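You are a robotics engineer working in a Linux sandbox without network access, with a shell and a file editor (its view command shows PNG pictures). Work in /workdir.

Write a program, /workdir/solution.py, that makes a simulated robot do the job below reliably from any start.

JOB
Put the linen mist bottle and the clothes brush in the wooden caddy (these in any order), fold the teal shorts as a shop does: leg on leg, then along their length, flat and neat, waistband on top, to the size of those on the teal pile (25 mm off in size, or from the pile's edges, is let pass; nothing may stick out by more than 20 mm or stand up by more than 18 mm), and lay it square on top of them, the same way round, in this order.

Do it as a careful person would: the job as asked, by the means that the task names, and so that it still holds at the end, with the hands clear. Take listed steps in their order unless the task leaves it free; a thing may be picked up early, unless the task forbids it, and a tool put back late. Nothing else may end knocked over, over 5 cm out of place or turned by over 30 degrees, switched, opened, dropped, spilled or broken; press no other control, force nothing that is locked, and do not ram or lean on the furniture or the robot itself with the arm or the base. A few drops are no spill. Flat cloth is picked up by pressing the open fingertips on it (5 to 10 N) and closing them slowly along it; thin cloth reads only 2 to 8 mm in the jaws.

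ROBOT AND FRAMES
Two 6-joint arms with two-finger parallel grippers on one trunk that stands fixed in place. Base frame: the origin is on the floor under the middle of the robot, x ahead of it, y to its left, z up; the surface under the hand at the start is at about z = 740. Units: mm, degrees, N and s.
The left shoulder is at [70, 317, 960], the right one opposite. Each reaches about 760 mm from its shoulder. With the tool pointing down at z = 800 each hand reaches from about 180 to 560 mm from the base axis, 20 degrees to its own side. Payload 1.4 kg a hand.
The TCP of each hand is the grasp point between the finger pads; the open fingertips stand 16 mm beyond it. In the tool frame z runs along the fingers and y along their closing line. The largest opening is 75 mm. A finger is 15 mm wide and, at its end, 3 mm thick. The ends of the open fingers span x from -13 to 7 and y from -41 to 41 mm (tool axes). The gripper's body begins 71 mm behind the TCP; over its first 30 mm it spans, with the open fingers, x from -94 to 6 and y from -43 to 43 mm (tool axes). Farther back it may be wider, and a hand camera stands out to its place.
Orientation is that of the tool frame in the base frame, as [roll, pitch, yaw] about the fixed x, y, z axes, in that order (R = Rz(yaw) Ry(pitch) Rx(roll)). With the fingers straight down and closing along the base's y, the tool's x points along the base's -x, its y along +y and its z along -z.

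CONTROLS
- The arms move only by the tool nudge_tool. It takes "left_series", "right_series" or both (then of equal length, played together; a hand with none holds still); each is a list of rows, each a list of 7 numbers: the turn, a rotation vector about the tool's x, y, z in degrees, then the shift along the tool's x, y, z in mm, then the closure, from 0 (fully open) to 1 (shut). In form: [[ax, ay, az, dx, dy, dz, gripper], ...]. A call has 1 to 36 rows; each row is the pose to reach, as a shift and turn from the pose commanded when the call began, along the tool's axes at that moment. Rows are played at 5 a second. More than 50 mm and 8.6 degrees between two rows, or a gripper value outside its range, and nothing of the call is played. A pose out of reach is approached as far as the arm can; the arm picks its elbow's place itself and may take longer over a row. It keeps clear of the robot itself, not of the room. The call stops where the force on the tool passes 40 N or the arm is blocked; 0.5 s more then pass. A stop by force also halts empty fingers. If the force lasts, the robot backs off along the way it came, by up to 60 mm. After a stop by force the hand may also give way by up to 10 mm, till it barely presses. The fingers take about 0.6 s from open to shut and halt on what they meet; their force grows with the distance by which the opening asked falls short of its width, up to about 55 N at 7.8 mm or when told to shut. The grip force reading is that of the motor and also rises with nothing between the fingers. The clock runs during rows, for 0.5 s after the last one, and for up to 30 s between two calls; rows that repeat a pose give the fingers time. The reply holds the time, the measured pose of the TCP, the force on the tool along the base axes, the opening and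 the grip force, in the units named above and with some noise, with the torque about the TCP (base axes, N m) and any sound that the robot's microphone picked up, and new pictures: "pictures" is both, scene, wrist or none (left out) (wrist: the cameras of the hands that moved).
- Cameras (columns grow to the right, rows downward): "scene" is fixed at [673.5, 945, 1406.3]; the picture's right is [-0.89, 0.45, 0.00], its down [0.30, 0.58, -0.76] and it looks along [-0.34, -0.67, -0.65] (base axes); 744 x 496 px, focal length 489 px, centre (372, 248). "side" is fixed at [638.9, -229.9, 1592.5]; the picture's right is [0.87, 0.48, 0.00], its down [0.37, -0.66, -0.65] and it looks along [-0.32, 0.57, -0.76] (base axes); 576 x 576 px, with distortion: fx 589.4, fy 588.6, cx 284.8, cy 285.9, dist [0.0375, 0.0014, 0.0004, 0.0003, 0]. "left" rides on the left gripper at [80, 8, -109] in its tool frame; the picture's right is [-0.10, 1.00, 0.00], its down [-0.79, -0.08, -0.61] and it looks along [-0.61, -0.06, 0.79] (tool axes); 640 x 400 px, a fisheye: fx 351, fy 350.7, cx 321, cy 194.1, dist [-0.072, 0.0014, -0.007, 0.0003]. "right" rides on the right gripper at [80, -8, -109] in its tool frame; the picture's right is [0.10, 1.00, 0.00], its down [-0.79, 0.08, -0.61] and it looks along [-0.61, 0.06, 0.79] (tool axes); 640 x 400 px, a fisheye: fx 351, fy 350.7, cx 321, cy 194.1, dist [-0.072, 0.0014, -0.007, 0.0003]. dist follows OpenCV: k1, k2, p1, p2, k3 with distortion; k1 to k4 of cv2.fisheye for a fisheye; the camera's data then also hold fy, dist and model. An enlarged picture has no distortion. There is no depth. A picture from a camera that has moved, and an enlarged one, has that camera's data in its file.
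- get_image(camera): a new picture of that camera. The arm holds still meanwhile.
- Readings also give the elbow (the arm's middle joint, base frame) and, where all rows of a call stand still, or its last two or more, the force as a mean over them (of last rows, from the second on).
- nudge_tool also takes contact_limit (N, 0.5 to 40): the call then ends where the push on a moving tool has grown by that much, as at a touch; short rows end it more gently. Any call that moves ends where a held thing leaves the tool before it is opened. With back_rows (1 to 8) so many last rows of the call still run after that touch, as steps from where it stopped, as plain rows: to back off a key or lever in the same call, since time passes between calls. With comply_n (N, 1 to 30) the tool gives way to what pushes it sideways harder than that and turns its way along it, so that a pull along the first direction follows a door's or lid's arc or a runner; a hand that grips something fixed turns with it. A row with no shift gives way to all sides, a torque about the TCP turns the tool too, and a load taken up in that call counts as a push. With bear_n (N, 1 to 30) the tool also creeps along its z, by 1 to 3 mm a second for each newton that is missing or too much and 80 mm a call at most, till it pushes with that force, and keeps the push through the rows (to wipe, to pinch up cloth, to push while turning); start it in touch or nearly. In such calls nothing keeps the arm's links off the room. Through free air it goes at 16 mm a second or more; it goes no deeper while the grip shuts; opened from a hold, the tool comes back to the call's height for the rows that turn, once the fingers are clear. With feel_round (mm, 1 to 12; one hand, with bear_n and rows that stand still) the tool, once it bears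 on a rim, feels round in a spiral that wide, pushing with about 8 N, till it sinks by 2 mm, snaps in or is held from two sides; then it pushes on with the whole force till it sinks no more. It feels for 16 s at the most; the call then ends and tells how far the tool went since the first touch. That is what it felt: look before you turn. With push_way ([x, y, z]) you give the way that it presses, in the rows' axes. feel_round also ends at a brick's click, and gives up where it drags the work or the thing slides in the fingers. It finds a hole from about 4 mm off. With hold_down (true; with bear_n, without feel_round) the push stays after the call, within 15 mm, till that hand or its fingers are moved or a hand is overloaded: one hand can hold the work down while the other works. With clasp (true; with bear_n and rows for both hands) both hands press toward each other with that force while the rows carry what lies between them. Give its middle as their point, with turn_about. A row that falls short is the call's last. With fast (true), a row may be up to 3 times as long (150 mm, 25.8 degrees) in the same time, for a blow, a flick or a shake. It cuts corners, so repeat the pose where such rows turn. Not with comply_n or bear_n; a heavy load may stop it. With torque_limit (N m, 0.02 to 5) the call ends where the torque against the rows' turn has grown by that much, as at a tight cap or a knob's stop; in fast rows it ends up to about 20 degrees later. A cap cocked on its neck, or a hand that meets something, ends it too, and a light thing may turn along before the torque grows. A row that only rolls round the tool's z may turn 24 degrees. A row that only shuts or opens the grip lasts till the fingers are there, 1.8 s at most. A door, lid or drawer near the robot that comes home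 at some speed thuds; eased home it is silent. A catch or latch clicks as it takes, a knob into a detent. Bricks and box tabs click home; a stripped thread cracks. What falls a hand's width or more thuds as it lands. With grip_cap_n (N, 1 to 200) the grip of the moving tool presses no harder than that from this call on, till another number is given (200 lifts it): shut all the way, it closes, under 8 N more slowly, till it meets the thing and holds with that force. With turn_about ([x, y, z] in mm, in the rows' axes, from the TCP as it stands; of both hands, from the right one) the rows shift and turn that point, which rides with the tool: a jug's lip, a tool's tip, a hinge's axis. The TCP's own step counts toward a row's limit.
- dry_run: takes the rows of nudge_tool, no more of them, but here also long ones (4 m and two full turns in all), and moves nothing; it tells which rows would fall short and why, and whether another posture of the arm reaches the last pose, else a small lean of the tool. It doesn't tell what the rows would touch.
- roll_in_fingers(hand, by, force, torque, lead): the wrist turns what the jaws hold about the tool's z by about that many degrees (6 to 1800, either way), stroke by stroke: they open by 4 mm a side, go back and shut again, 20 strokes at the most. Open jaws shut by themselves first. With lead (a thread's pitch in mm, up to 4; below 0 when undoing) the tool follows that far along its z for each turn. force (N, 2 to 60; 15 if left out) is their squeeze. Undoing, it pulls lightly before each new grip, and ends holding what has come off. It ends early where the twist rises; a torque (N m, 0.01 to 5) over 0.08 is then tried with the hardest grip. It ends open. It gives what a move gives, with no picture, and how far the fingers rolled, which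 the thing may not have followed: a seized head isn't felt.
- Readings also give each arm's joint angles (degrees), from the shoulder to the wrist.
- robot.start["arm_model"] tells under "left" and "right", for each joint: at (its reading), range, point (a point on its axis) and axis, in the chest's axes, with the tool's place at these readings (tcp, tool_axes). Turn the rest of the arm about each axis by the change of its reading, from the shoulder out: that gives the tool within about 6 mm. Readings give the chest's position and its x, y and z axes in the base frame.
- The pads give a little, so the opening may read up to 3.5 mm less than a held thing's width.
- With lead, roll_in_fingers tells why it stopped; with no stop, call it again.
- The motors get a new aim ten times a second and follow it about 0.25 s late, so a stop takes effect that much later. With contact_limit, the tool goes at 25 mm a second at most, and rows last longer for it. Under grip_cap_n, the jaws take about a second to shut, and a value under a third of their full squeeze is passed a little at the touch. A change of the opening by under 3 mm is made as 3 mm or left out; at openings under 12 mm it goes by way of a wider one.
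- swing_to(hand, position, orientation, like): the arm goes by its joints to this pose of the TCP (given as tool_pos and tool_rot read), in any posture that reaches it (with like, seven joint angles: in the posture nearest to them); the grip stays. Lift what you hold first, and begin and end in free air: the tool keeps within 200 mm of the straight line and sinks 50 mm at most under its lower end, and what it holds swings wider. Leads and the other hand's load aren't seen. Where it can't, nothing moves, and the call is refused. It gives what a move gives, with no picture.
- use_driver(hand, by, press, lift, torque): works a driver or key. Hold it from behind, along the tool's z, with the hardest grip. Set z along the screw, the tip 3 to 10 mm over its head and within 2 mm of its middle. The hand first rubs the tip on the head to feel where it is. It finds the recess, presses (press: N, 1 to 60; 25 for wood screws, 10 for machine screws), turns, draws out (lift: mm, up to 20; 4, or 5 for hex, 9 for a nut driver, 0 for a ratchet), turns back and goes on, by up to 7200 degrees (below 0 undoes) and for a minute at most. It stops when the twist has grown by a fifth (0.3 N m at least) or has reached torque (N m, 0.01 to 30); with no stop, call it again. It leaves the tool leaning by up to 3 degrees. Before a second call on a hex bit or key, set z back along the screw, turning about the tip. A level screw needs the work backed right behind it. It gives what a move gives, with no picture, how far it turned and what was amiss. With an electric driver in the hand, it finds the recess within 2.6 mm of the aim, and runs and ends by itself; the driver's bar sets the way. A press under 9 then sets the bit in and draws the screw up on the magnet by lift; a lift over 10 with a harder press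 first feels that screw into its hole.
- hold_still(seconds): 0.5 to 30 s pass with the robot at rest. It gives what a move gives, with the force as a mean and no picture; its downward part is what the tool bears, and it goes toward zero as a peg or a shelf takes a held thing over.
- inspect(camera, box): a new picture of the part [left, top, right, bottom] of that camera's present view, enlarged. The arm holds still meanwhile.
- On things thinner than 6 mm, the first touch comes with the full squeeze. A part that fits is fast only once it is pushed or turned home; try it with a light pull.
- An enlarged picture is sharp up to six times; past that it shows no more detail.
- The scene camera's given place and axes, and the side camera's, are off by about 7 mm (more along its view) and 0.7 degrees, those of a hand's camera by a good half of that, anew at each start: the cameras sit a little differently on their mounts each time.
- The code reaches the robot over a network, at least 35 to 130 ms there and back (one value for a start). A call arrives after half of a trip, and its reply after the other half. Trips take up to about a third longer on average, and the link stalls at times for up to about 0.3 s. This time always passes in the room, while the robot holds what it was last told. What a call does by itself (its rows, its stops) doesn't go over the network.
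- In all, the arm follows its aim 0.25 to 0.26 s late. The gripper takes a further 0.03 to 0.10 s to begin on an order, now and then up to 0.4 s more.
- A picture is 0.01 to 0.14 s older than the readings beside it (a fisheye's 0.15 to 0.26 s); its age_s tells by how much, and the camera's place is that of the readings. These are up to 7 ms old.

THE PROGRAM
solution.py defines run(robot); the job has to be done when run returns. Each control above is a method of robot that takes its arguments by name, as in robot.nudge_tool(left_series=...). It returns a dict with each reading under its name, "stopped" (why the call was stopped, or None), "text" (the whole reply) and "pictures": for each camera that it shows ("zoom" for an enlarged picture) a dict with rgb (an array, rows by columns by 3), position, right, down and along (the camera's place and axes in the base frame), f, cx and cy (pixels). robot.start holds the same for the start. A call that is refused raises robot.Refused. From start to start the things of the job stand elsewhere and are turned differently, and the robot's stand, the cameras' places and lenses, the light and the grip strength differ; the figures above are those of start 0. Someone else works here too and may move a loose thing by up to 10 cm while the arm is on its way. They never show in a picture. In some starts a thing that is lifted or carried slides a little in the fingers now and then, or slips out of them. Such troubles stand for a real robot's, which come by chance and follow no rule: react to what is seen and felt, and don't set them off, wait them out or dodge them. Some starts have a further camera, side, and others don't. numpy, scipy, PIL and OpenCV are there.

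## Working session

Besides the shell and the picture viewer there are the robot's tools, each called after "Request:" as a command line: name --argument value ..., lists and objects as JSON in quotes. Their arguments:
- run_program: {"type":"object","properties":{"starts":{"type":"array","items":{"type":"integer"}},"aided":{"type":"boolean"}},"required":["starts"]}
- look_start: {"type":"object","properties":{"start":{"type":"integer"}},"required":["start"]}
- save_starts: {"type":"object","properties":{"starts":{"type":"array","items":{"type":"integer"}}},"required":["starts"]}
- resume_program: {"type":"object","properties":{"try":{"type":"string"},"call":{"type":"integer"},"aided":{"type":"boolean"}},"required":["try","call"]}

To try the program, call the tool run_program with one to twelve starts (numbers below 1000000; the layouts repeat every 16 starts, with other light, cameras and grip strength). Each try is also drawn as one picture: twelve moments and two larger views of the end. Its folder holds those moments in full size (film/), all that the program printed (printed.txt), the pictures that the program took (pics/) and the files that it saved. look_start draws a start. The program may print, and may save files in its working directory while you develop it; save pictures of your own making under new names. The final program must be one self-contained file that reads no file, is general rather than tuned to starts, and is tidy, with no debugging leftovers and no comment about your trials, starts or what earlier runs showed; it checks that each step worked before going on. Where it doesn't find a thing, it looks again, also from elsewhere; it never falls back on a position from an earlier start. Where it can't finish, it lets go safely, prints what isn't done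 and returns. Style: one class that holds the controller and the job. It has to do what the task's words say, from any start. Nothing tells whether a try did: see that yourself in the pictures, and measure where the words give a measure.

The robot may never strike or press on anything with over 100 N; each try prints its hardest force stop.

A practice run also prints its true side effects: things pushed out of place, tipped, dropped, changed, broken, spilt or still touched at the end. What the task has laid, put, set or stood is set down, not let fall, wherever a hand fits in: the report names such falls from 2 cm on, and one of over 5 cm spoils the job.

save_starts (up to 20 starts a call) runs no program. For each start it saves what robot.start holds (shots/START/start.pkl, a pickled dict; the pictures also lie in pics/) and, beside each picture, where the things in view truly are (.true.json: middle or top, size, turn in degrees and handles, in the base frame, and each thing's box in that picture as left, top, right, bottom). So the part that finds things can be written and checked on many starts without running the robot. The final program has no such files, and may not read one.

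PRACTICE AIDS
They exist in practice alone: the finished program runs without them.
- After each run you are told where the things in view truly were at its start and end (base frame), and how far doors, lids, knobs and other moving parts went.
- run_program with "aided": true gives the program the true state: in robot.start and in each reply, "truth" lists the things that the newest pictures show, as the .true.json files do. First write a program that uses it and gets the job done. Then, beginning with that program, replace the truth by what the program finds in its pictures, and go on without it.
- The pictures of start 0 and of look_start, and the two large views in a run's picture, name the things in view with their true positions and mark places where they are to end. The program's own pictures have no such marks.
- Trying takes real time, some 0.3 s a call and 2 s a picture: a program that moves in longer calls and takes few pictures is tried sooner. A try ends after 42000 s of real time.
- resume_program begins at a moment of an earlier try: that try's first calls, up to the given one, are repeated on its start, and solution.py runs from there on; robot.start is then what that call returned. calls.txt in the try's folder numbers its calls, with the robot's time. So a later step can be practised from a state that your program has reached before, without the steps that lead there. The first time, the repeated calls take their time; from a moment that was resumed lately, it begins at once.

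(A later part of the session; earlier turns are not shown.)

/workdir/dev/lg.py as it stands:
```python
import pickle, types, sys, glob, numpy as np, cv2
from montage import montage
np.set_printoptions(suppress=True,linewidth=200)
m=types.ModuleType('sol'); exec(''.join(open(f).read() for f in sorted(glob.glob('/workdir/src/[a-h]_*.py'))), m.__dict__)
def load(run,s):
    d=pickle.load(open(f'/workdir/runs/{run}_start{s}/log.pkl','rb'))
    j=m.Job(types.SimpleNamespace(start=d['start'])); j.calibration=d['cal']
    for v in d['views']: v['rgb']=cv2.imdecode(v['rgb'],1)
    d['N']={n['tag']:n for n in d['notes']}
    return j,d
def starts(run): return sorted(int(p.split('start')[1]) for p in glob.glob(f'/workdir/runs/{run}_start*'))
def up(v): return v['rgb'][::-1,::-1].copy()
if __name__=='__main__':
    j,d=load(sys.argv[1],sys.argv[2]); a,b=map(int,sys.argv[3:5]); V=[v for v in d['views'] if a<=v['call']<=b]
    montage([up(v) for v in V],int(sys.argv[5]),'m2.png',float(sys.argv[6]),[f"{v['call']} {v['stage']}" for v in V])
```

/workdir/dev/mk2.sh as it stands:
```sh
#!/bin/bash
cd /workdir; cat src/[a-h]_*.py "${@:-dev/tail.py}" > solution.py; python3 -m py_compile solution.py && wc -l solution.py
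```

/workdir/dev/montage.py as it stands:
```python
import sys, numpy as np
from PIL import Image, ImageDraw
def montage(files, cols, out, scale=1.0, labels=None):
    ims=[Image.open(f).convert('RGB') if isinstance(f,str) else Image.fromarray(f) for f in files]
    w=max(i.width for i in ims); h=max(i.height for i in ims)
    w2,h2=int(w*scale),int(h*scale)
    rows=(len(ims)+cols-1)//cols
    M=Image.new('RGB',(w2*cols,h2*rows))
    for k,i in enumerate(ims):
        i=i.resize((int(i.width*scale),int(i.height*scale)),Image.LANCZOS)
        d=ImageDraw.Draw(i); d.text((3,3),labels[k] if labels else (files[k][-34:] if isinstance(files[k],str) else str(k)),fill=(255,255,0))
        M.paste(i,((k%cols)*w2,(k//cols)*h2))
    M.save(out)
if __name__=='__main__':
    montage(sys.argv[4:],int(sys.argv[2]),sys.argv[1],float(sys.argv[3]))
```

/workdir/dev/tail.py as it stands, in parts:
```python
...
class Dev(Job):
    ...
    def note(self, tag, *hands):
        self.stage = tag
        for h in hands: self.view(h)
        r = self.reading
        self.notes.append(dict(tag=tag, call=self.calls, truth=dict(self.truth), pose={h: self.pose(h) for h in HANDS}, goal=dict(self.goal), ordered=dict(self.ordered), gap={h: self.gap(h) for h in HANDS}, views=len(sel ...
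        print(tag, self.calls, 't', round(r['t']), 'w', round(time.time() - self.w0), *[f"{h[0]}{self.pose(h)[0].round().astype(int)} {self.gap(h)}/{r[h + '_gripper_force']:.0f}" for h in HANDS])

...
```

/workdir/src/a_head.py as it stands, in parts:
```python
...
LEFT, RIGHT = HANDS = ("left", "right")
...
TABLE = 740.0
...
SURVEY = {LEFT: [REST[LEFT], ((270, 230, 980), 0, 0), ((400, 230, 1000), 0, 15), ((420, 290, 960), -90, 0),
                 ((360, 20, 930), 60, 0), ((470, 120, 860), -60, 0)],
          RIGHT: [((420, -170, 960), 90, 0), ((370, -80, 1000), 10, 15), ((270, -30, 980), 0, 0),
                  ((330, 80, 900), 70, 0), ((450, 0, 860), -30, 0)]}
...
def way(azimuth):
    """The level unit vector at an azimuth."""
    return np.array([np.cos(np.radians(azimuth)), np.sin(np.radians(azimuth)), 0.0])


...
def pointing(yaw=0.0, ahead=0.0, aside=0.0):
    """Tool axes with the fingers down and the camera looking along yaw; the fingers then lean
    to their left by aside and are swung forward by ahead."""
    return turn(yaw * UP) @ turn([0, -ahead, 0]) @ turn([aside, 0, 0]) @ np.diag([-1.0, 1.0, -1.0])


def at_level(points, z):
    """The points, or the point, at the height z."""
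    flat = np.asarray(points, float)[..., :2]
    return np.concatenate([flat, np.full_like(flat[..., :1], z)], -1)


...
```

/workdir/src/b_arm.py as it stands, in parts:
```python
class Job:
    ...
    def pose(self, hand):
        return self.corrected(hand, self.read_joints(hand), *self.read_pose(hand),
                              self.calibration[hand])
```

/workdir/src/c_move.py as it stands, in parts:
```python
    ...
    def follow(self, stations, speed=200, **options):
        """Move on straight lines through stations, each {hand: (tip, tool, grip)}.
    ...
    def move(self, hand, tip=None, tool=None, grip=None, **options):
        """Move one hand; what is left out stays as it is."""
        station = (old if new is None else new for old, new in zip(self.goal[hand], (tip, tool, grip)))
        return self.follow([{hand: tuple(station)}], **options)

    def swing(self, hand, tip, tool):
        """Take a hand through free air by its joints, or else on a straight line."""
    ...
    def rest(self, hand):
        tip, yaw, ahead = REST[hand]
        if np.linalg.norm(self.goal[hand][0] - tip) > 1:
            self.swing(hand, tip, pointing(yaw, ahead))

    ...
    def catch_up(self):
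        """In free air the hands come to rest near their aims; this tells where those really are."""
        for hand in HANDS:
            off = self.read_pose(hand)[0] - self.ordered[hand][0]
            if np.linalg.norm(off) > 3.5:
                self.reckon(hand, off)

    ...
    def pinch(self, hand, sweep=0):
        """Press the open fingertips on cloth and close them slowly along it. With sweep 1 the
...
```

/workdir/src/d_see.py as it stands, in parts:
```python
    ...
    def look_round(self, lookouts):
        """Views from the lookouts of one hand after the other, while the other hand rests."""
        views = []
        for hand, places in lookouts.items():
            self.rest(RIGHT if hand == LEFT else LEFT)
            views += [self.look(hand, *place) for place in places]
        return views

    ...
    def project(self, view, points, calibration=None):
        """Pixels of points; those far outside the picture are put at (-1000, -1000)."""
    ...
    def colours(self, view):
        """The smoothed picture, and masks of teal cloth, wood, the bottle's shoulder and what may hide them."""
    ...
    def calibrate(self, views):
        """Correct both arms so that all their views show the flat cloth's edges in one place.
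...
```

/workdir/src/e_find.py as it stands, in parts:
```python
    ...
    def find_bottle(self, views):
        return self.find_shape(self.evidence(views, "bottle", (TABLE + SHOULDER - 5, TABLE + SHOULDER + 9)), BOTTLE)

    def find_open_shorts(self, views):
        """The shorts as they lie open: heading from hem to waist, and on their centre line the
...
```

```bash
cd /workdir; for s in 0 1 2 4 7 9 12 14; do echo "== $s"; grep -v '^    \|Traceback\|in run\|in call\|in seen\|in work' runs/035_start$s/log.txt | sed 's/  File "solution.py", line//' | cut -c1-150; done
```

```text
== 0
  STOP 38 start stopped in row 2 (left hand): the force on the tool changed 
  STOP 68 start stopped in row 2 (left hand): the force on the tool changed 
stowed 82 t 95 w 146 l[330 599 980] 74.9/0 r[ 289 -381 1000] 74.9/0
shorts [    -0.    215.    100.      0.    402.     99.      0.    688.     97.      0. 248812.]
  STOP 99 stowed stopped in row 8 (left hand): the held thing left the tool; 
  STOP 100 stowed stopped in row 3 (left hand): the held thing left the tool; 
crotch 101 t 121 w 339 l[423  97 745] 4.2/21 r[ 274 -101  886] 74.9/0
ridge 104 t 124 w 393 l[455  98 810] 3.9/20 r[290 108 766] 64.0/0
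seam 106 t 126 w 419 l[455  98 810] 3.9/20 r[290 108 764] 0.0/43
waist 113 t 139 w 552 l[678  95 745] 4.9/55 r[289 107 764] 0.0/42
hang 115 t 143 w 609 l[ 622   43 1022] 4.7/55 r[ 253 -131 1016] 0.0/42
laid 116 t 146 w 663 l[697 259 766] 4.7/55 r[284 202 758] 0.0/42
halved 130 t 159 w 710 l[261 471 999] 74.6/0 r[271 -30 981] 74.9/0
halved [751. 283.   0.] -0.5 [-24. -47.] [434. 429.]
pile [ 442. -237.    0.   -9.  270.  311.]
pile 136 t 164 w 717 l[261 471 999] 74.6/0 r[ 398 -449  960] 74.9/0
  STOP 144 pile stopped in row 7 (right hand): the held thing left the tool;
edges 145 t 181 w 849 l[482 258 748] 3.1/55 r[477 -78 744] 2.6/9
plan [ 476. -268.    0.] -9.3 57 [ 334. -483.    0.] span 336 width 382
hang2 147 t 187 w 939 l[ 491 -237 1025] 3.1/55 r[ 769 -422 1015] 2.3/9
laid2 150 t 192 w 1018 l[ 315 -417  817] 3.1/54 r[ 614 -664  789] 2.3/8
turned 154 t 200 w 1179 l[ 474 -269  796] 3.1/55 r[ 421 -598  786] 2.3/8
released 161 t 215 w 1312 l[ 261  470 1000] 74.9/0 r[ 290 -380 1000] 74.9/0
end 185 t 248 w 1593 l[ 260  470 1000] 74.9/0 r[ 399 -449  960] 74.6/0
== 1
  STOP 38 start stopped in row 4 (left hand): the force on the tool changed 
  STOP 64 start stopped in row 4 (left hand): the force on the tool changed 
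  SHORT 82 start left  row 9 (row 9: the arm would meet the robot's body; short by 6.0 mm and 0.0 degrees)
 680, in stow
 663, in set_down
 223, in follow
AssertionError
== 2
  SHORT 31 start left  row 4 (row 4: the arm would meet the robot's body; short by 5.0 mm and 0.0 degrees)
 680, in stow
 632, in pick_up
 242, in move
 223, in follow
AssertionError
== 4
 681, in stow
<run_path>.Unfinished: the bottle is not in the caddy
== 7
  STOP 61 start stopped in row 4 (left hand): the force on the tool changed 
  STOP 82 start stopped in row 4 (left hand): the force on the tool changed 
 681, in stow
<run_path>.Unfinished: the brush is not in the caddy
== 9
  STOP 38 start stopped in row 4 (left hand): the force on the tool changed 
  STOP 57 start stopped in row 4 (left hand): the force on the tool changed 
stowed 71 t 81 w 131 l[331 598 981] 74.8/0 r[ 288 -381 1001] 75.0/0
shorts [    -1.    215.    103.      0.    406.    100.      0.    694.     97.      0. 253084.]
  STOP 88 stowed stopped in row 11 (left hand): the held thing left the tool;
crotch 89 t 103 w 262 l[427  99 744] 7.2/36 r[ 275 -100  886] 75.0/0
ridge 92 t 106 w 320 l[458 100 809] 7.2/36 r[290 105 768] 63.7/0
seam 94 t 108 w 344 l[458 100 809] 7.2/35 r[292 107 768] 7.7/35
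waist 101 t 121 w 569 l[685  95 748] 4.9/53 r[292 106 767] 7.7/35
  SHORT 102 waist right row 3 (row 3: the arm would meet the other arm; short by 11.0 mm and 6.0 degrees)
 724, in fold_leg_on_leg
 223, in follow
AssertionError
== 12
  SHORT 79 start left  row 9 (row 9: the arm would meet the robot's body; short by 3.0 mm and 0.0 degrees)
 680, in stow
 663, in set_down
 223, in follow
AssertionError
== 14
  STOP 38 start stopped in row 4 (left hand): the force on the tool changed 
  STOP 58 start stopped in row 1 (left hand): the held thing left the tool; 
 681, in stow
<run_path>.Unfinished: the brush is not in the caddy
```

```bash
cd /workdir/dev; cat > tr.py <<'E'
from lg import *
def trail(run,s,a,b,h='left'):
    j,d=load(run,s)
    for c,r in d['trail']:
        if a<=c<=b:
            j.reading=r; p,T=j.pose(h); print(c,r['t'],p.round(),'F',np.round(r[h+'_contact_force']),r[h+'_finger_gap'],r[h+'_gripper_force'],(r['stopped'] or '')[:90])
if __name__=='__main__': trail(sys.argv[1],sys.argv[2],int(sys.argv[3]),int(sys.argv[4]),*sys.argv[5:])
E
python3 tr.py 035 14 50 60; python3 tr.py 035 12 52 62; python3 - <<'E'
from lg import *
ims=[];lab=[]
for s,a,b in ((14,48,62),(12,55,75),(4,28,33),(2,28,33)):
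    j,d=load('035',s)
    for v in [v for v in d['views'] if a<=v['call']<=b][:5]: ims.append(up(v)); lab.append(f"{s}:{v['call']}")
montage(ims,4,'m2.png',.55,lab)
E
```

```text
50 49.5 [354. 581. 748.] F [-4. -3.  3.] 74.7 0.0 
51 51.8 [355. 582. 748.] F [-0. -0. -0.] 35.4 27.9 
52 53.0 [353. 582. 794.] F [ 1.  0. -5.] 35.4 27.8 
53 54.4 [416. 488. 797.] F [-1. -0. -2.] 35.4 28.2 
55 57.1 [415. 487. 957.] F [-2. -2. -4.] 35.4 28.1 
56 58.1 [ 261.  470. 1000.] F [ 1.  2. -0.] 31.2 0.0 
58 60.3 [260. 468. 999.] F [ 0.  1. -0.] 0.0 10.2 stopped in row 1 (left hand): the held thing left the tool; the commanded pose is now the 
59 61.1 [ 261.  468. 1000.] F [-4. -2. -3.] 48.0 0.1 
60 62.2 [ 257.  467. 1089.] F [2. 2. 3.] 48.0 0.0 
52 54.1 [367. 564. 795.] F [-0. -0. -4.] 35.3 26.7 
53 56.4 [425. 433. 796.] F [-3. -0. -0.] 35.3 26.5 
55 59.1 [422. 432. 956.] F [-2. -0. -5.] 35.3 27.0 
56 60.2 [ 261.  470. 1000.] F [-1. -1. -3.] 35.3 26.9 
58 64.0 [352. 386. 796.] F [-1. -0.  3.] 35.3 26.7 
59 65.8 [472. 463. 796.] F [-6. -2.  1.] 35.3 27.0 
60 67.2 [482. 470. 776.] F [-5. -3. 20.] 35.3 27.2 
61 68.7 [500. 477. 771.] F [-5. -2. 23.] 35.6 27.3 
62 69.7 [500. 477. 769.] F [-1. -1. 16.] 48.2 0.1 
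```

View /workdir/dev/m2.png

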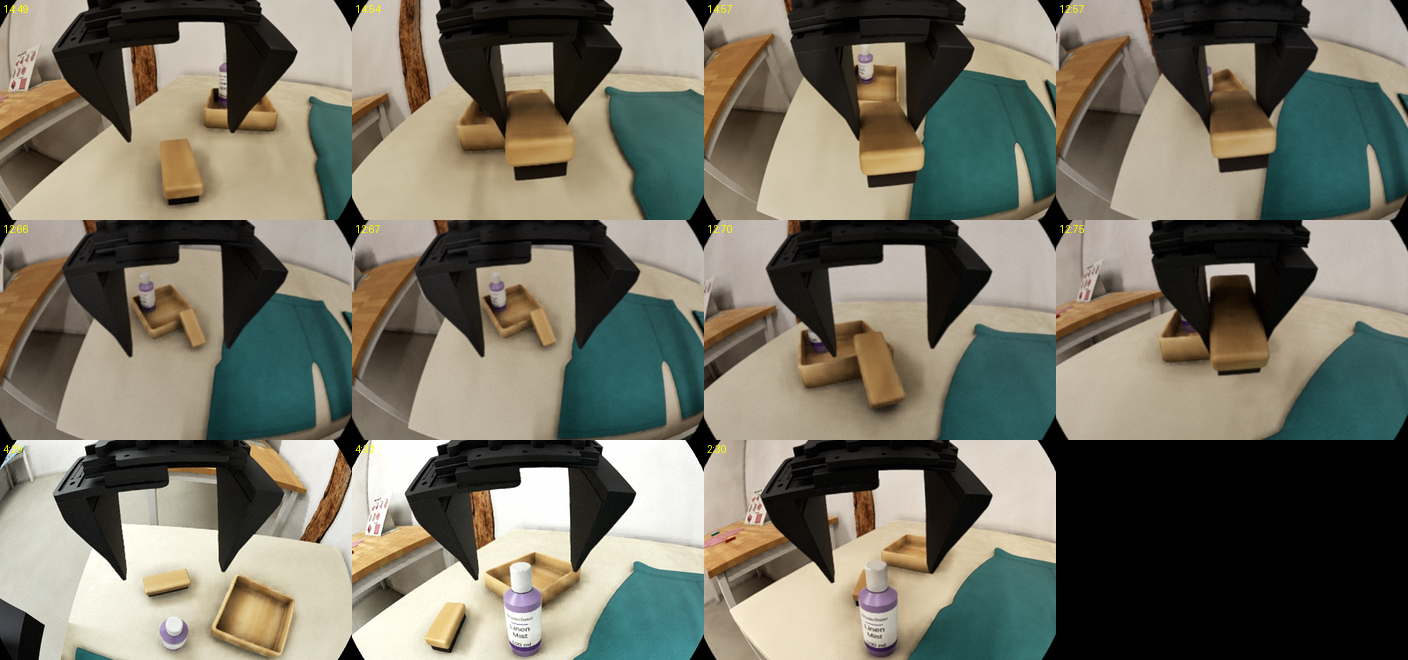

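```bash
cd /workdir/dev; python3 - <<'E'
from lg import *
ims=[];lab=[]
for r,s in (('035',0),('035',9),('032',9)):
    j,d=load(r,s)
    for v in [v for v in d['views'] if v['stage'] in('ridge','seam','waist')]: ims.append(up(v)); lab.append(f"{r} {s}:{v['call']}")
montage(ims,3,'m2.png',.7,lab)
j,d=load('035',4)
for v in d['views'][11:16]:
    c=j.colours(v); p=j.project(v,np.array([[385,462,818.]]))[0].astype(int); print(v['call'],v['rgb'][p[1],p[0]],np.median(v['rgb'][300:,:200],(0,1)),c['bottle'][0].sum(),j.find_bottle([v]))
E
```

```text
26 [149 131 164] [220. 221. 218.] 209 None
27 [173 151 188] [245. 246. 242.] 179 None
29 [155 134 178] [201. 161. 100.] 1540 (array([400., 462.,   0.]), -90)
32 [193 170 215] [247. 248. 245.] 1643 None
37 [183 163 199] [220. 221. 217.] 205 None
```

View /workdir/dev/m2.png

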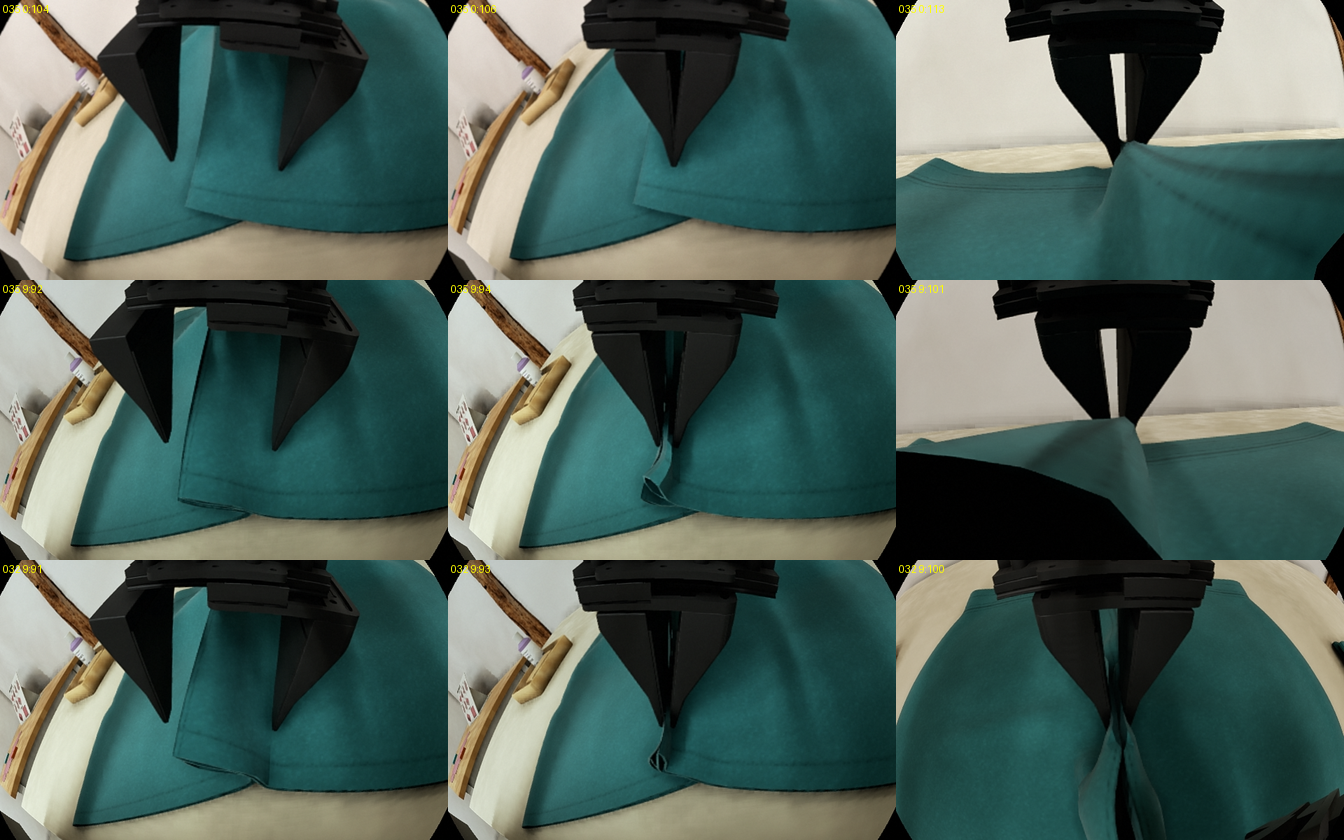

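```bash
cd /workdir
cat > dev/x2.py <<'E'

def work(self):
    s = int(os.getcwd().split('start')[-1])
    dy, roll, lift = [(0,0,72),(0,0,72),(0,4,72),(0,-4,72),(5,0,72),(-5,0,72),(0,0,58),(0,0,58),(0,0,86),(0,0,72),(0,8,72),(0,4,58)][s % 16]
    views = self.look_round(SURVEY); self.calibrate(views)
    heading, hem, crotch, waist, _ = self.find_open_shorts(views)
    print(dy, roll, lift, crotch.round(), round(heading, 1))
    ahead, left = way(heading), way(heading + 90)
    self.rest(RIGHT); crotch = crotch + dy * left
    self.swing(LEFT, at_level(crotch + 23 * ahead, TABLE + 75), pointing(heading))
    seam, slanted = hem + 77 * ahead, pointing(heading - 10, 0, 38)
    self.swing(RIGHT, at_level(seam - 62 * left, TABLE + 106), slanted)
    self.move(LEFT, at_level(crotch + 23 * ahead, TABLE + 16), grip=0)
    self.note('before', LEFT)
    self.pinch(LEFT)
    self.note("crotch", LEFT)
    self.move(LEFT, at_level(crotch + 53 * ahead, TABLE + lift), pointing(heading, -6, roll), speed=100)
    self.catch_up()
    self.note('lifted', LEFT, RIGHT)
    self.follow([{RIGHT: (at_level(seam - 24 * left, TABLE + 76), slanted, 0.15)},
                 {RIGHT: (at_level(seam + 7 * left, TABLE + 26), slanted, 0.15)}], speed=150)
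    self.note("ridge", RIGHT)
    self.move(RIGHT, grip=1)
    self.note("seam", RIGHT)
Dev.work = work
E
dev/mk2.sh dev/tail.py dev/x2.py
```

```text
916 solution.py
```

Request:
run_program --starts '[0,1,2,3,4,5,6,7,8,9,10,11]' --aided true

```text
start 0: the program ran to its end; ended at 39 s after 40 calls; force stops 0; side effects: shorts teal is still touched; picture: runs/036_start0/film.png
truly, at the start (base frame, mm): linen mist bottle middle [353.0, 447.0, 799.0], turned -89.0 degrees; wooden caddy top [592.0, 499.0, 746.0], turned -76.0 degrees; clothes brush middle [378.0, 565.0, 754.0], turned -31.0 degrees; teal shorts middle [458.0, 100.0, 743.0], its own corners (two of the hem, then the upper outer ends) [[220.0, 417.0, 746.0], [220.0, -217.0, 746.0], [700.0, -98.0, 747.0], [699.0, 295.0, 751.0]], the middle of its top edge [700.0, 100.0, 742.0], 100% lying open
truly, at the end (base frame, mm): linen mist bottle middle [353.0, 447.0, 799.0], turned -89.0 degrees; wooden caddy top [592.0, 499.0, 746.0], turned -76.0 degrees; clothes brush middle [378.0, 565.0, 754.0], turned -31.0 degrees; teal shorts middle [464.0, 104.0, 752.0], its own corners (two of the hem, then the upper outer ends) [[210.0, 329.0, 745.0], [194.0, -97.0, 743.0], [682.0, -95.0, 745.0], [682.0, 292.0, 750.0]], the middle of its top edge [705.0, 100.0, 742.0], 85% lying open; wooden caddy middle [592.0, 499.0, 757.0], turned -76.0 degrees

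start 1: the program ran to its end; ended at 39 s after 40 calls; force stops 0; side effects: shorts teal is still touched; picture: runs/036_start1/film.png
truly, at the start (base frame, mm): linen mist bottle middle [310.0, 467.0, 799.0], turned -114.0 degrees; wooden caddy top [531.0, 526.0, 746.0], turned -54.0 degrees; clothes brush middle [329.0, 539.0, 754.0], turned -16.0 degrees; teal shorts middle [458.0, 100.0, 743.0], its own corners (two of the hem, then the upper outer ends) [[220.0, 417.0, 746.0], [220.0, -217.0, 746.0], [700.0, -98.0, 747.0], [699.0, 295.0, 751.0]], the middle of its top edge [700.0, 100.0, 742.0], 100% lying open; wooden caddy middle [531.0, 526.0, 757.0], turned -54.0 degrees
truly, at the end (base frame, mm): linen mist bottle middle [310.0, 467.0, 799.0], turned -114.0 degrees; wooden caddy top [531.0, 526.0, 746.0], turned -54.0 degrees; clothes brush middle [329.0, 539.0, 754.0], turned -16.0 degrees; teal shorts middle [464.0, 104.0, 752.0], its own corners (two of the hem, then the upper outer ends) [[210.0, 331.0, 745.0], [198.0, -104.0, 743.0], [681.0, -95.0, 745.0], [684.0, 294.0, 750.0]], the middle of its top edge [704.0, 101.0, 742.0], 85% lying open; wooden caddy middle [531.0, 526.0, 757.0], turned -54.0 degrees

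start 2: the program ran to its end; ended at 37 s after 40 calls; force stops 0; side effects: shorts teal is still touched; picture: runs/036_start2/film.png
truly, at the start (base frame, mm): linen mist bottle middle [288.0, 453.0, 799.0], turned -79.0 degrees; wooden caddy top [581.0, 505.0, 746.0], turned -92.0 degrees; clothes brush middle [392.0, 534.0, 754.0], turned 22.0 degrees; teal shorts middle [458.0, 100.0, 743.0], its own corners (two of the hem, then the upper outer ends) [[220.0, 417.0, 746.0], [220.0, -217.0, 746.0], [700.0, -98.0, 747.0], [699.0, 295.0, 751.0]], the middle of its top edge [700.0, 100.0, 742.0], 100% lying open; wooden caddy middle [581.0, 505.0, 757.0], turned -92.0 degrees
truly, at the end (base frame, mm): linen mist bottle middle [288.0, 453.0, 799.0], turned -79.0 degrees; wooden caddy top [581.0, 505.0, 746.0], turned -92.0 degrees; clothes brush middle [392.0, 534.0, 754.0], turned 22.0 degrees; teal shorts middle [459.0, 104.0, 752.0], its own corners (two of the hem, then the upper outer ends) [[208.0, 335.0, 745.0], [190.0, -92.0, 742.0], [678.0, -94.0, 745.0], [680.0, 291.0, 750.0]], the middle of its top edge [703.0, 100.0, 742.0], 85% lying open; wooden caddy middle [581.0, 505.0, 757.0], turned -92.0 degrees

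start 3: the program ran to its end; ended at 37 s after 40 calls; force stops 0; side effects: shorts teal is still touched; picture: runs/036_start3/film.png
truly, at the start (base frame, mm): linen mist bottle middle [280.0, 467.0, 799.0], turned -96.0 degrees; wooden caddy top [535.0, 512.0, 746.0], turned -124.0 degrees; clothes brush middle [284.0, 559.0, 754.0], turned 7.0 degrees; teal shorts middle [458.0, 100.0, 743.0], its own corners (two of the hem, then the upper outer ends) [[220.0, 417.0, 746.0], [220.0, -217.0, 746.0], [700.0, -98.0, 747.0], [699.0, 295.0, 751.0]], the middle of its top edge [700.0, 100.0, 742.0], 100% lying open; wooden caddy middle [535.0, 512.0, 757.0], turned -124.0 degrees
truly, at the end (base frame, mm): linen mist bottle middle [280.0, 467.0, 799.0], turned -96.0 degrees; wooden caddy top [535.0, 512.0, 746.0], turned -124.0 degrees; clothes brush middle [284.0, 559.0, 754.0], turned 7.0 degrees; teal shorts middle [465.0, 105.0, 751.0], its own corners (two of the hem, then the upper outer ends) [[210.0, 325.0, 744.0], [195.0, -82.0, 742.0], [682.0, -96.0, 745.0], [683.0, 293.0, 750.0]], the middle of its top edge [704.0, 101.0, 742.0], 84% lying open; wooden caddy middle [535.0, 512.0, 757.0], turned -124.0 degrees

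start 4: the program ran to its end; ended at 43 s after 40 calls; force stops 0; side effects: shorts teal is still touched; picture: runs/036_start4/film.png
truly, at the start (base frame, mm): linen mist bottle middle [400.0, 465.0, 799.0], turned -82.0 degrees; wooden caddy top [556.0, 512.0, 746.0], turned -114.0 degrees; clothes brush middle [377.0, 578.0, 754.0], turned 20.0 degrees; teal shorts middle [458.0, 100.0, 743.0], its own corners (two of the hem, then the upper outer ends) [[220.0, 417.0, 746.0], [220.0, -217.0, 746.0], [700.0, -98.0, 747.0], [699.0, 295.0, 751.0]], the middle of its top edge [700.0, 100.0, 742.0], 100% lying open; wooden caddy middle [556.0, 512.0, 757.0], turned -114.0 degrees
truly, at the end (base frame, mm): linen mist bottle middle [400.0, 465.0, 799.0], turned -82.0 degrees; wooden caddy top [556.0, 512.0, 746.0], turned -114.0 degrees; clothes brush middle [377.0, 578.0, 754.0], turned 20.0 degrees; teal shorts middle [465.0, 107.0, 751.0], its own corners (two of the hem, then the upper outer ends) [[212.0, 340.0, 750.0], [202.0, -112.0, 744.0], [680.0, -96.0, 745.0], [686.0, 291.0, 751.0]], the middle of its top edge [701.0, 101.0, 742.0], 86% lying open; wooden caddy middle [556.0, 512.0, 757.0], turned -114.0 degrees

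start 5: the program ran to its end; ended at 38 s after 40 calls; force stops 0; side effects: shorts teal is still touched; picture: runs/036_start5/film.png
truly, at the start (base frame, mm): linen mist bottle middle [456.0, 432.0, 799.0], turned -91.0 degrees; wooden caddy top [592.0, 512.0, 746.0], turned -68.0 degrees; clothes brush middle [263.0, 469.0, 754.0], turned -16.0 degrees; teal shorts middle [458.0, 100.0, 743.0], its own corners (two of the hem, then the upper outer ends) [[220.0, 417.0, 746.0], [220.0, -217.0, 746.0], [700.0, -98.0, 747.0], [699.0, 295.0, 751.0]], the middle of its top edge [700.0, 100.0, 742.0], 100% lying open; wooden caddy middle [592.0, 512.0, 757.0], turned -68.0 degrees
truly, at the end (base frame, mm): linen mist bottle middle [456.0, 432.0, 799.0], turned -91.0 degrees; wooden caddy top [592.0, 512.0, 746.0], turned -68.0 degrees; clothes brush middle [263.0, 469.0, 754.0], turned -16.0 degrees; teal shorts middle [464.0, 100.0, 751.0], its own corners (two of the hem, then the upper outer ends) [[208.0, 316.0, 745.0], [193.0, -95.0, 742.0], [683.0, -99.0, 745.0], [680.0, 292.0, 750.0]], the middle of its top edge [704.0, 99.0, 742.0], 84% lying open; wooden caddy middle [592.0, 512.0, 757.0], turned -68.0 degrees

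start 6: the program ran to its end; ended at 39 s after 40 calls; force stops 0; side effects: shorts teal is still touched; picture: runs/036_start6/film.png
truly, at the start (base frame, mm): linen mist bottle middle [367.0, 472.0, 799.0], turned -84.0 degrees; wooden caddy top [576.0, 516.0, 746.0], turned -61.0 degrees; clothes brush middle [351.0, 554.0, 754.0], turned -26.0 degrees; teal shorts middle [458.0, 100.0, 743.0], its own corners (two of the hem, then the upper outer ends) [[220.0, 417.0, 746.0], [220.0, -217.0, 746.0], [700.0, -98.0, 747.0], [699.0, 295.0, 751.0]], the middle of its top edge [700.0, 100.0, 742.0], 100% lying open; wooden caddy middle [576.0, 516.0, 757.0], turned -61.0 degrees
truly, at the end (base frame, mm): linen mist bottle middle [367.0, 472.0, 799.0], turned -84.0 degrees; wooden caddy top [576.0, 516.0, 746.0], turned -61.0 degrees; clothes brush middle [351.0, 554.0, 754.0], turned -26.0 degrees; teal shorts middle [464.0, 101.0, 749.0], its own corners (two of the hem, then the upper outer ends) [[210.0, 342.0, 745.0], [210.0, -137.0, 750.0], [684.0, -95.0, 745.0], [685.0, 294.0, 750.0]], the middle of its top edge [702.0, 100.0, 742.0], 88% lying open; wooden caddy middle [576.0, 516.0, 757.0], turned -61.0 degrees

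start 7: the program ran to its end; ended at 37 s after 40 calls; force stops 0; side effects: shorts teal is still touched; picture: runs/036_start7/film.png
truly, at the start (base frame, mm): linen mist bottle middle [301.0, 455.0, 799.0], turned -109.0 degrees; wooden caddy top [526.0, 516.0, 746.0], turned -63.0 degrees; clothes brush middle [266.0, 544.0, 754.0], turned -46.0 degrees; teal shorts middle [458.0, 100.0, 743.0], its own corners (two of the hem, then the upper outer ends) [[220.0, 417.0, 746.0], [220.0, -217.0, 746.0], [700.0, -98.0, 747.0], [699.0, 295.0, 751.0]], the middle of its top edge [700.0, 100.0, 742.0], 100% lying open; wooden caddy middle [526.0, 516.0, 757.0], turned -63.0 degrees
truly, at the end (base frame, mm): linen mist bottle middle [301.0, 455.0, 799.0], turned -109.0 degrees; wooden caddy top [526.0, 516.0, 746.0], turned -63.0 degrees; clothes brush middle [266.0, 544.0, 754.0], turned -46.0 degrees; teal shorts middle [464.0, 103.0, 748.0], its own corners (two of the hem, then the upper outer ends) [[210.0, 337.0, 745.0], [198.0, -119.0, 743.0], [682.0, -96.0, 745.0], [685.0, 295.0, 750.0]], the middle of its top edge [703.0, 101.0, 742.0], 87% lying open; wooden caddy middle [526.0, 516.0, 757.0], turned -63.0 degrees

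start 8: the program ran to its end; ended at 38 s after 40 calls; force stops 0; side effects: shorts teal is still touched; picture: runs/036_start8/film.png
truly, at the start (base frame, mm): linen mist bottle middle [395.0, 433.0, 799.0], turned -83.0 degrees; wooden caddy top [598.0, 467.0, 746.0], turned -67.0 degrees; clothes brush middle [321.0, 576.0, 754.0], turned -43.0 degrees; teal shorts middle [458.0, 100.0, 743.0], its own corners (two of the hem, then the upper outer ends) [[220.0, 417.0, 746.0], [220.0, -217.0, 746.0], [700.0, -98.0, 747.0], [699.0, 295.0, 751.0]], the middle of its top edge [700.0, 100.0, 742.0], 100% lying open
truly, at the end (base frame, mm): linen mist bottle middle [395.0, 433.0, 799.0], turned -83.0 degrees; wooden caddy top [598.0, 467.0, 746.0], turned -67.0 degrees; clothes brush middle [321.0, 576.0, 754.0], turned -43.0 degrees; teal shorts middle [467.0, 97.0, 754.0], its own corners (two of the hem, then the upper outer ends) [[207.0, 314.0, 745.0], [213.0, -123.0, 753.0], [683.0, -94.0, 746.0], [682.0, 293.0, 750.0]], the middle of its top edge [703.0, 99.0, 742.0], 84% lying open; wooden caddy middle [598.0, 467.0, 757.0], turned -67.0 degrees

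start 9: the program ran to its end; ended at 40 s after 40 calls; force stops 0; side effects: shorts teal is still touched; picture: runs/036_start9/film.png
truly, at the start (base frame, mm): linen mist bottle middle [380.0, 464.0, 799.0], turned -88.0 degrees; wooden caddy top [541.0, 495.0, 746.0], turned -97.0 degrees; clothes brush middle [281.0, 529.0, 754.0], turned -15.0 degrees; teal shorts middle [458.0, 100.0, 743.0], its own corners (two of the hem, then the upper outer ends) [[220.0, 417.0, 746.0], [220.0, -217.0, 746.0], [700.0, -98.0, 747.0], [699.0, 295.0, 751.0]], the middle of its top edge [700.0, 100.0, 742.0], 100% lying open; wooden caddy middle [541.0, 495.0, 757.0], turned -97.0 degrees
truly, at the end (base frame, mm): linen mist bottle middle [380.0, 464.0, 799.0], turned -88.0 degrees; wooden caddy top [541.0, 495.0, 746.0], turned -97.0 degrees; clothes brush middle [281.0, 529.0, 754.0], turned -15.0 degrees; teal shorts middle [465.0, 108.0, 752.0], its own corners (two of the hem, then the upper outer ends) [[211.0, 321.0, 745.0], [188.0, -57.0, 742.0], [676.0, -99.0, 745.0], [682.0, 291.0, 750.0]], the middle of its top edge [705.0, 98.0, 742.0], 82% lying open; wooden caddy middle [541.0, 495.0, 757.0], turned -97.0 degrees

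start 10: the program ran to its end; ended at 39 s after 40 calls; force stops 0; side effects: shorts teal is still touched; picture: runs/036_start10/film.png
truly, at the start (base frame, mm): linen mist bottle middle [427.0, 440.0, 799.0], turned -110.0 degrees; wooden caddy top [591.0, 494.0, 746.0], turned -106.0 degrees; clothes brush middle [302.0, 542.0, 754.0], turned -45.0 degrees; teal shorts middle [458.0, 100.0, 743.0], its own corners (two of the hem, then the upper outer ends) [[220.0, 417.0, 746.0], [220.0, -217.0, 746.0], [700.0, -98.0, 747.0], [699.0, 295.0, 751.0]], the middle of its top edge [700.0, 100.0, 742.0], 100% lying open
truly, at the end (base frame, mm): linen mist bottle middle [427.0, 440.0, 799.0], turned -110.0 degrees; wooden caddy top [591.0, 494.0, 746.0], turned -106.0 degrees; clothes brush middle [302.0, 542.0, 754.0], turned -45.0 degrees; teal shorts middle [466.0, 103.0, 752.0], its own corners (two of the hem, then the upper outer ends) [[210.0, 329.0, 753.0], [208.0, -121.0, 744.0], [683.0, -97.0, 745.0], [683.0, 289.0, 753.0]], the middle of its top edge [703.0, 101.0, 742.0], 86% lying open; wooden caddy middle [591.0, 494.0, 757.0], turned -106.0 degrees

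start 11: the program ran to its end; ended at 42 s after 40 calls; force stops 0; side effects: shorts teal is still touched; picture: runs/036_start11/film.png
truly, at the start (base frame, mm): linen mist bottle middle [393.0, 449.0, 799.0], turned -67.0 degrees; wooden caddy top [559.0, 512.0, 746.0], turned -94.0 degrees; clothes brush middle [393.0, 604.0, 754.0], turned 18.0 degrees; teal shorts middle [458.0, 100.0, 743.0], its own corners (two of the hem, then the upper outer ends) [[220.0, 417.0, 746.0], [220.0, -217.0, 746.0], [700.0, -98.0, 747.0], [699.0, 295.0, 751.0]], the middle of its top edge [700.0, 100.0, 742.0], 100% lying open; wooden caddy middle [559.0, 512.0, 757.0], turned -94.0 degrees
truly, at the end (base frame, mm): linen mist bottle middle [393.0, 449.0, 799.0], turned -67.0 degrees; wooden caddy top [559.0, 512.0, 746.0], turned -94.0 degrees; clothes brush middle [393.0, 604.0, 754.0], turned 18.0 degrees; teal shorts middle [463.0, 104.0, 748.0], its own corners (two of the hem, then the upper outer ends) [[210.0, 336.0, 745.0], [192.0, -104.0, 742.0], [683.0, -97.0, 745.0], [685.0, 295.0, 750.0]], the middle of its top edge [703.0, 101.0, 742.0], 87% lying open; wooden caddy middle [559.0, 512.0, 757.0], turned -94.0 degrees
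```

```bash
cd /workdir/dev; python3 - <<'E'
from lg import *
ims=[];lab=[]
for s in starts('036'):
    j,d=load('036',s); L=open(f'/workdir/runs/036_start{s}/log.txt').read().split('\n')
    print(s,L[0],[ (k[0],n['gap']['left' if k!='seam' else 'right']) for k,n in d['N'].items() if k in('crotch','lifted','seam')],[l[:90] for l in L if 'SHORT' in l])
    for st,h in (('lifted','left'),('ridge','right'),('seam','right')):
        V=[v for v in d['views'] if v['stage']==st and v['hand']==h]
        ims.append(np.clip(up(V[0])[120:,150:470]*1.5,0,255).astype('u1') if V else np.zeros((280,320,3),'u1')); lab.append(f"{s} {st}")
montage(ims,6,'m2.png',.8,lab)
E
```

```text
0 0 0 72 [402. 100.   0.] -0.4 [('c', 7.3), ('l', 7.3), ('s', 3.6)] []
1 0 0 72 [404.  98.   0.] -0.0 [('c', 7.7), ('l', 7.7), ('s', 3.5)] []
2 0 4 72 [406.  97.   0.] -0.0 [('c', 6.5), ('l', 6.4), ('s', 3.7)] []
3 0 -4 72 [402.  98.   0.] -0.3 [('c', 7.7), ('l', 7.7), ('s', 3.5)] []
4 5 0 72 [402. 100.   0.] -0.5 [('c', 6.1), ('l', 4.9), ('s', 0.0)] []
5 -5 0 72 [402.  98.   0.] -0.5 [('c', 7.5), ('l', 7.5), ('s', 3.6)] []
6 0 0 58 [402. 101.   0.] -0.5 [('c', 5.8), ('l', 5.6), ('s', 0.0)] []
7 0 0 58 [400. 100.   0.] -0.3 [('c', 7.4), ('l', 7.4), ('s', 3.4)] []
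8 0 0 86 [402. 100.   0.] -0.6 [('c', 5.1), ('l', 4.8), ('s', 0.0)] []
9 0 0 72 [406. 101.   0.] -0.4 [('c', 6.6), ('l', 6.6), ('s', 3.7)] []
10 0 8 72 [400.  98.   0.] -0.3 [('c', 4.4), ('l', 4.4), ('s', 0.0)] []
11 0 4 58 [398. 101.   0.] -1.0 [('c', 7.3), ('l', 7.3), ('s', 3.8)] []
```

View /workdir/dev/m2.png

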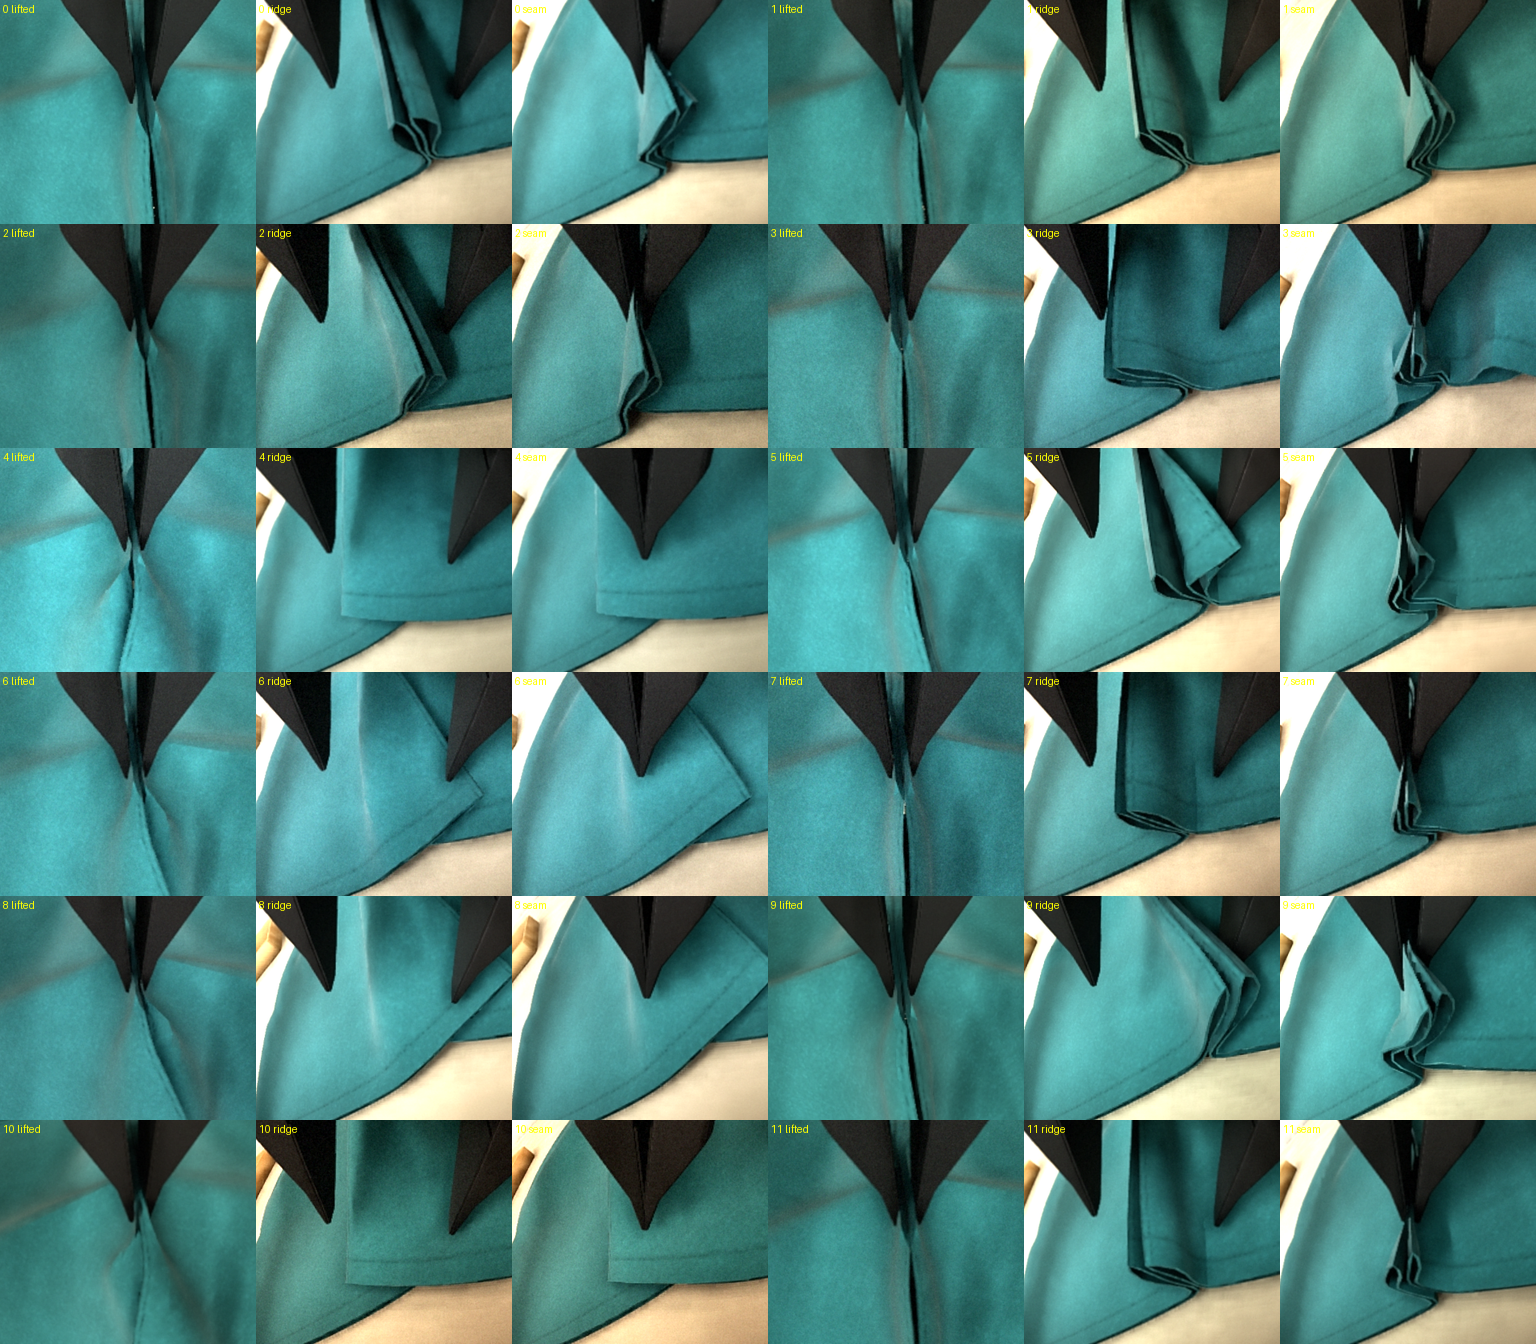

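```bash
cd /workdir/dev
python3 - <<'E'
from lg import *
ims=[];lab=[]
for s in (0,1,2,3,7,9,4,6,8,10):
    j,d=load('036',s); a,b=d['N']['before']['call'],d['N']['crotch']['call']; o=''
    for c,r in d['trail']:
        if a<c<=b:
            j.reading=r; p,T=j.pose('left'); o+=f" | {r['t']:.1f} {p.round().astype(int)} F{r['left_contact_force'][2]:.0f} g{r['left_finger_gap']}/{r['left_gripper_force']:.0f} {(r['stopped'] or '')[15:17]}"
    print(s,o)
    for st in ('before','crotch'):
        V=[v for v in d['views'] if v['stage']==st]
        ims.append(np.clip(up(V[0])[150:,170:470]*1.5,0,255).astype('u1')); lab.append(f"{s} {st}")
montage(ims[1::2]+ims[:2:2]+ims[12:13],6,'m2.png',.85,lab[1::2]+lab[:2:2]+lab[12:13])
E
```

```text
0  | 30.2 [424 101 743] F10 g74.9/0  | 33.2 [423 100 743] F10 g12.7/4  | 34.4 [423 100 743] F10 g7.3/38 
1  | 29.8 [426  99 742] F11 g74.9/0  | 32.8 [425  99 742] F10 g10.8/5  | 34.1 [425  99 742] F9 g7.7/35 
2  | 28.8 [428 100 744] F11 g75.0/0  | 32.0 [427  99 744] F10 g11.0/5  | 33.0 [427  98 744] F12 g6.5/33 
3  | 28.5 [424  97 740] F12 g74.9/0  | 31.5 [423  97 740] F11 g12.5/5  | 32.5 [423  97 740] F11 g7.7/33 
7  | 28.3 [422 100 742] F11 g75.0/0  | 31.3 [421  99 742] F9 g11.6/4  | 32.2 [420  99 742] F9 g7.4/36 
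9  | 29.8 [428 100 742] F10 g75.0/0  | 33.3 [426 101 744] F2 g10.7/2 11 | 34.6 [426 101 744] F2 g6.6/27 
4  | 29.1 [425 104 744] F11 g74.9/0  | 32.9 [424 103 744] F12 g12.2/0  | 38.5 [424 102 744] F11 g6.1/21 
6  | 29.9 [424 101 740] F10 g75.0/0  | 32.9 [423 101 740] F12 g11.4/4  | 33.9 [423 101 740] F11 g5.8/31 
8  | 29.0 [424  99 742] F10 g75.0/0  | 32.0 [422  99 742] F11 g11.2/6  | 33.0 [423 100 742] F12 g5.1/56 
10  | 29.3 [423  97 742] F10 g75.0/0  | 32.8 [422  93 743] F3 g10.2/2 11 | 34.1 [421  93 743] F3 g4.4/13 
```

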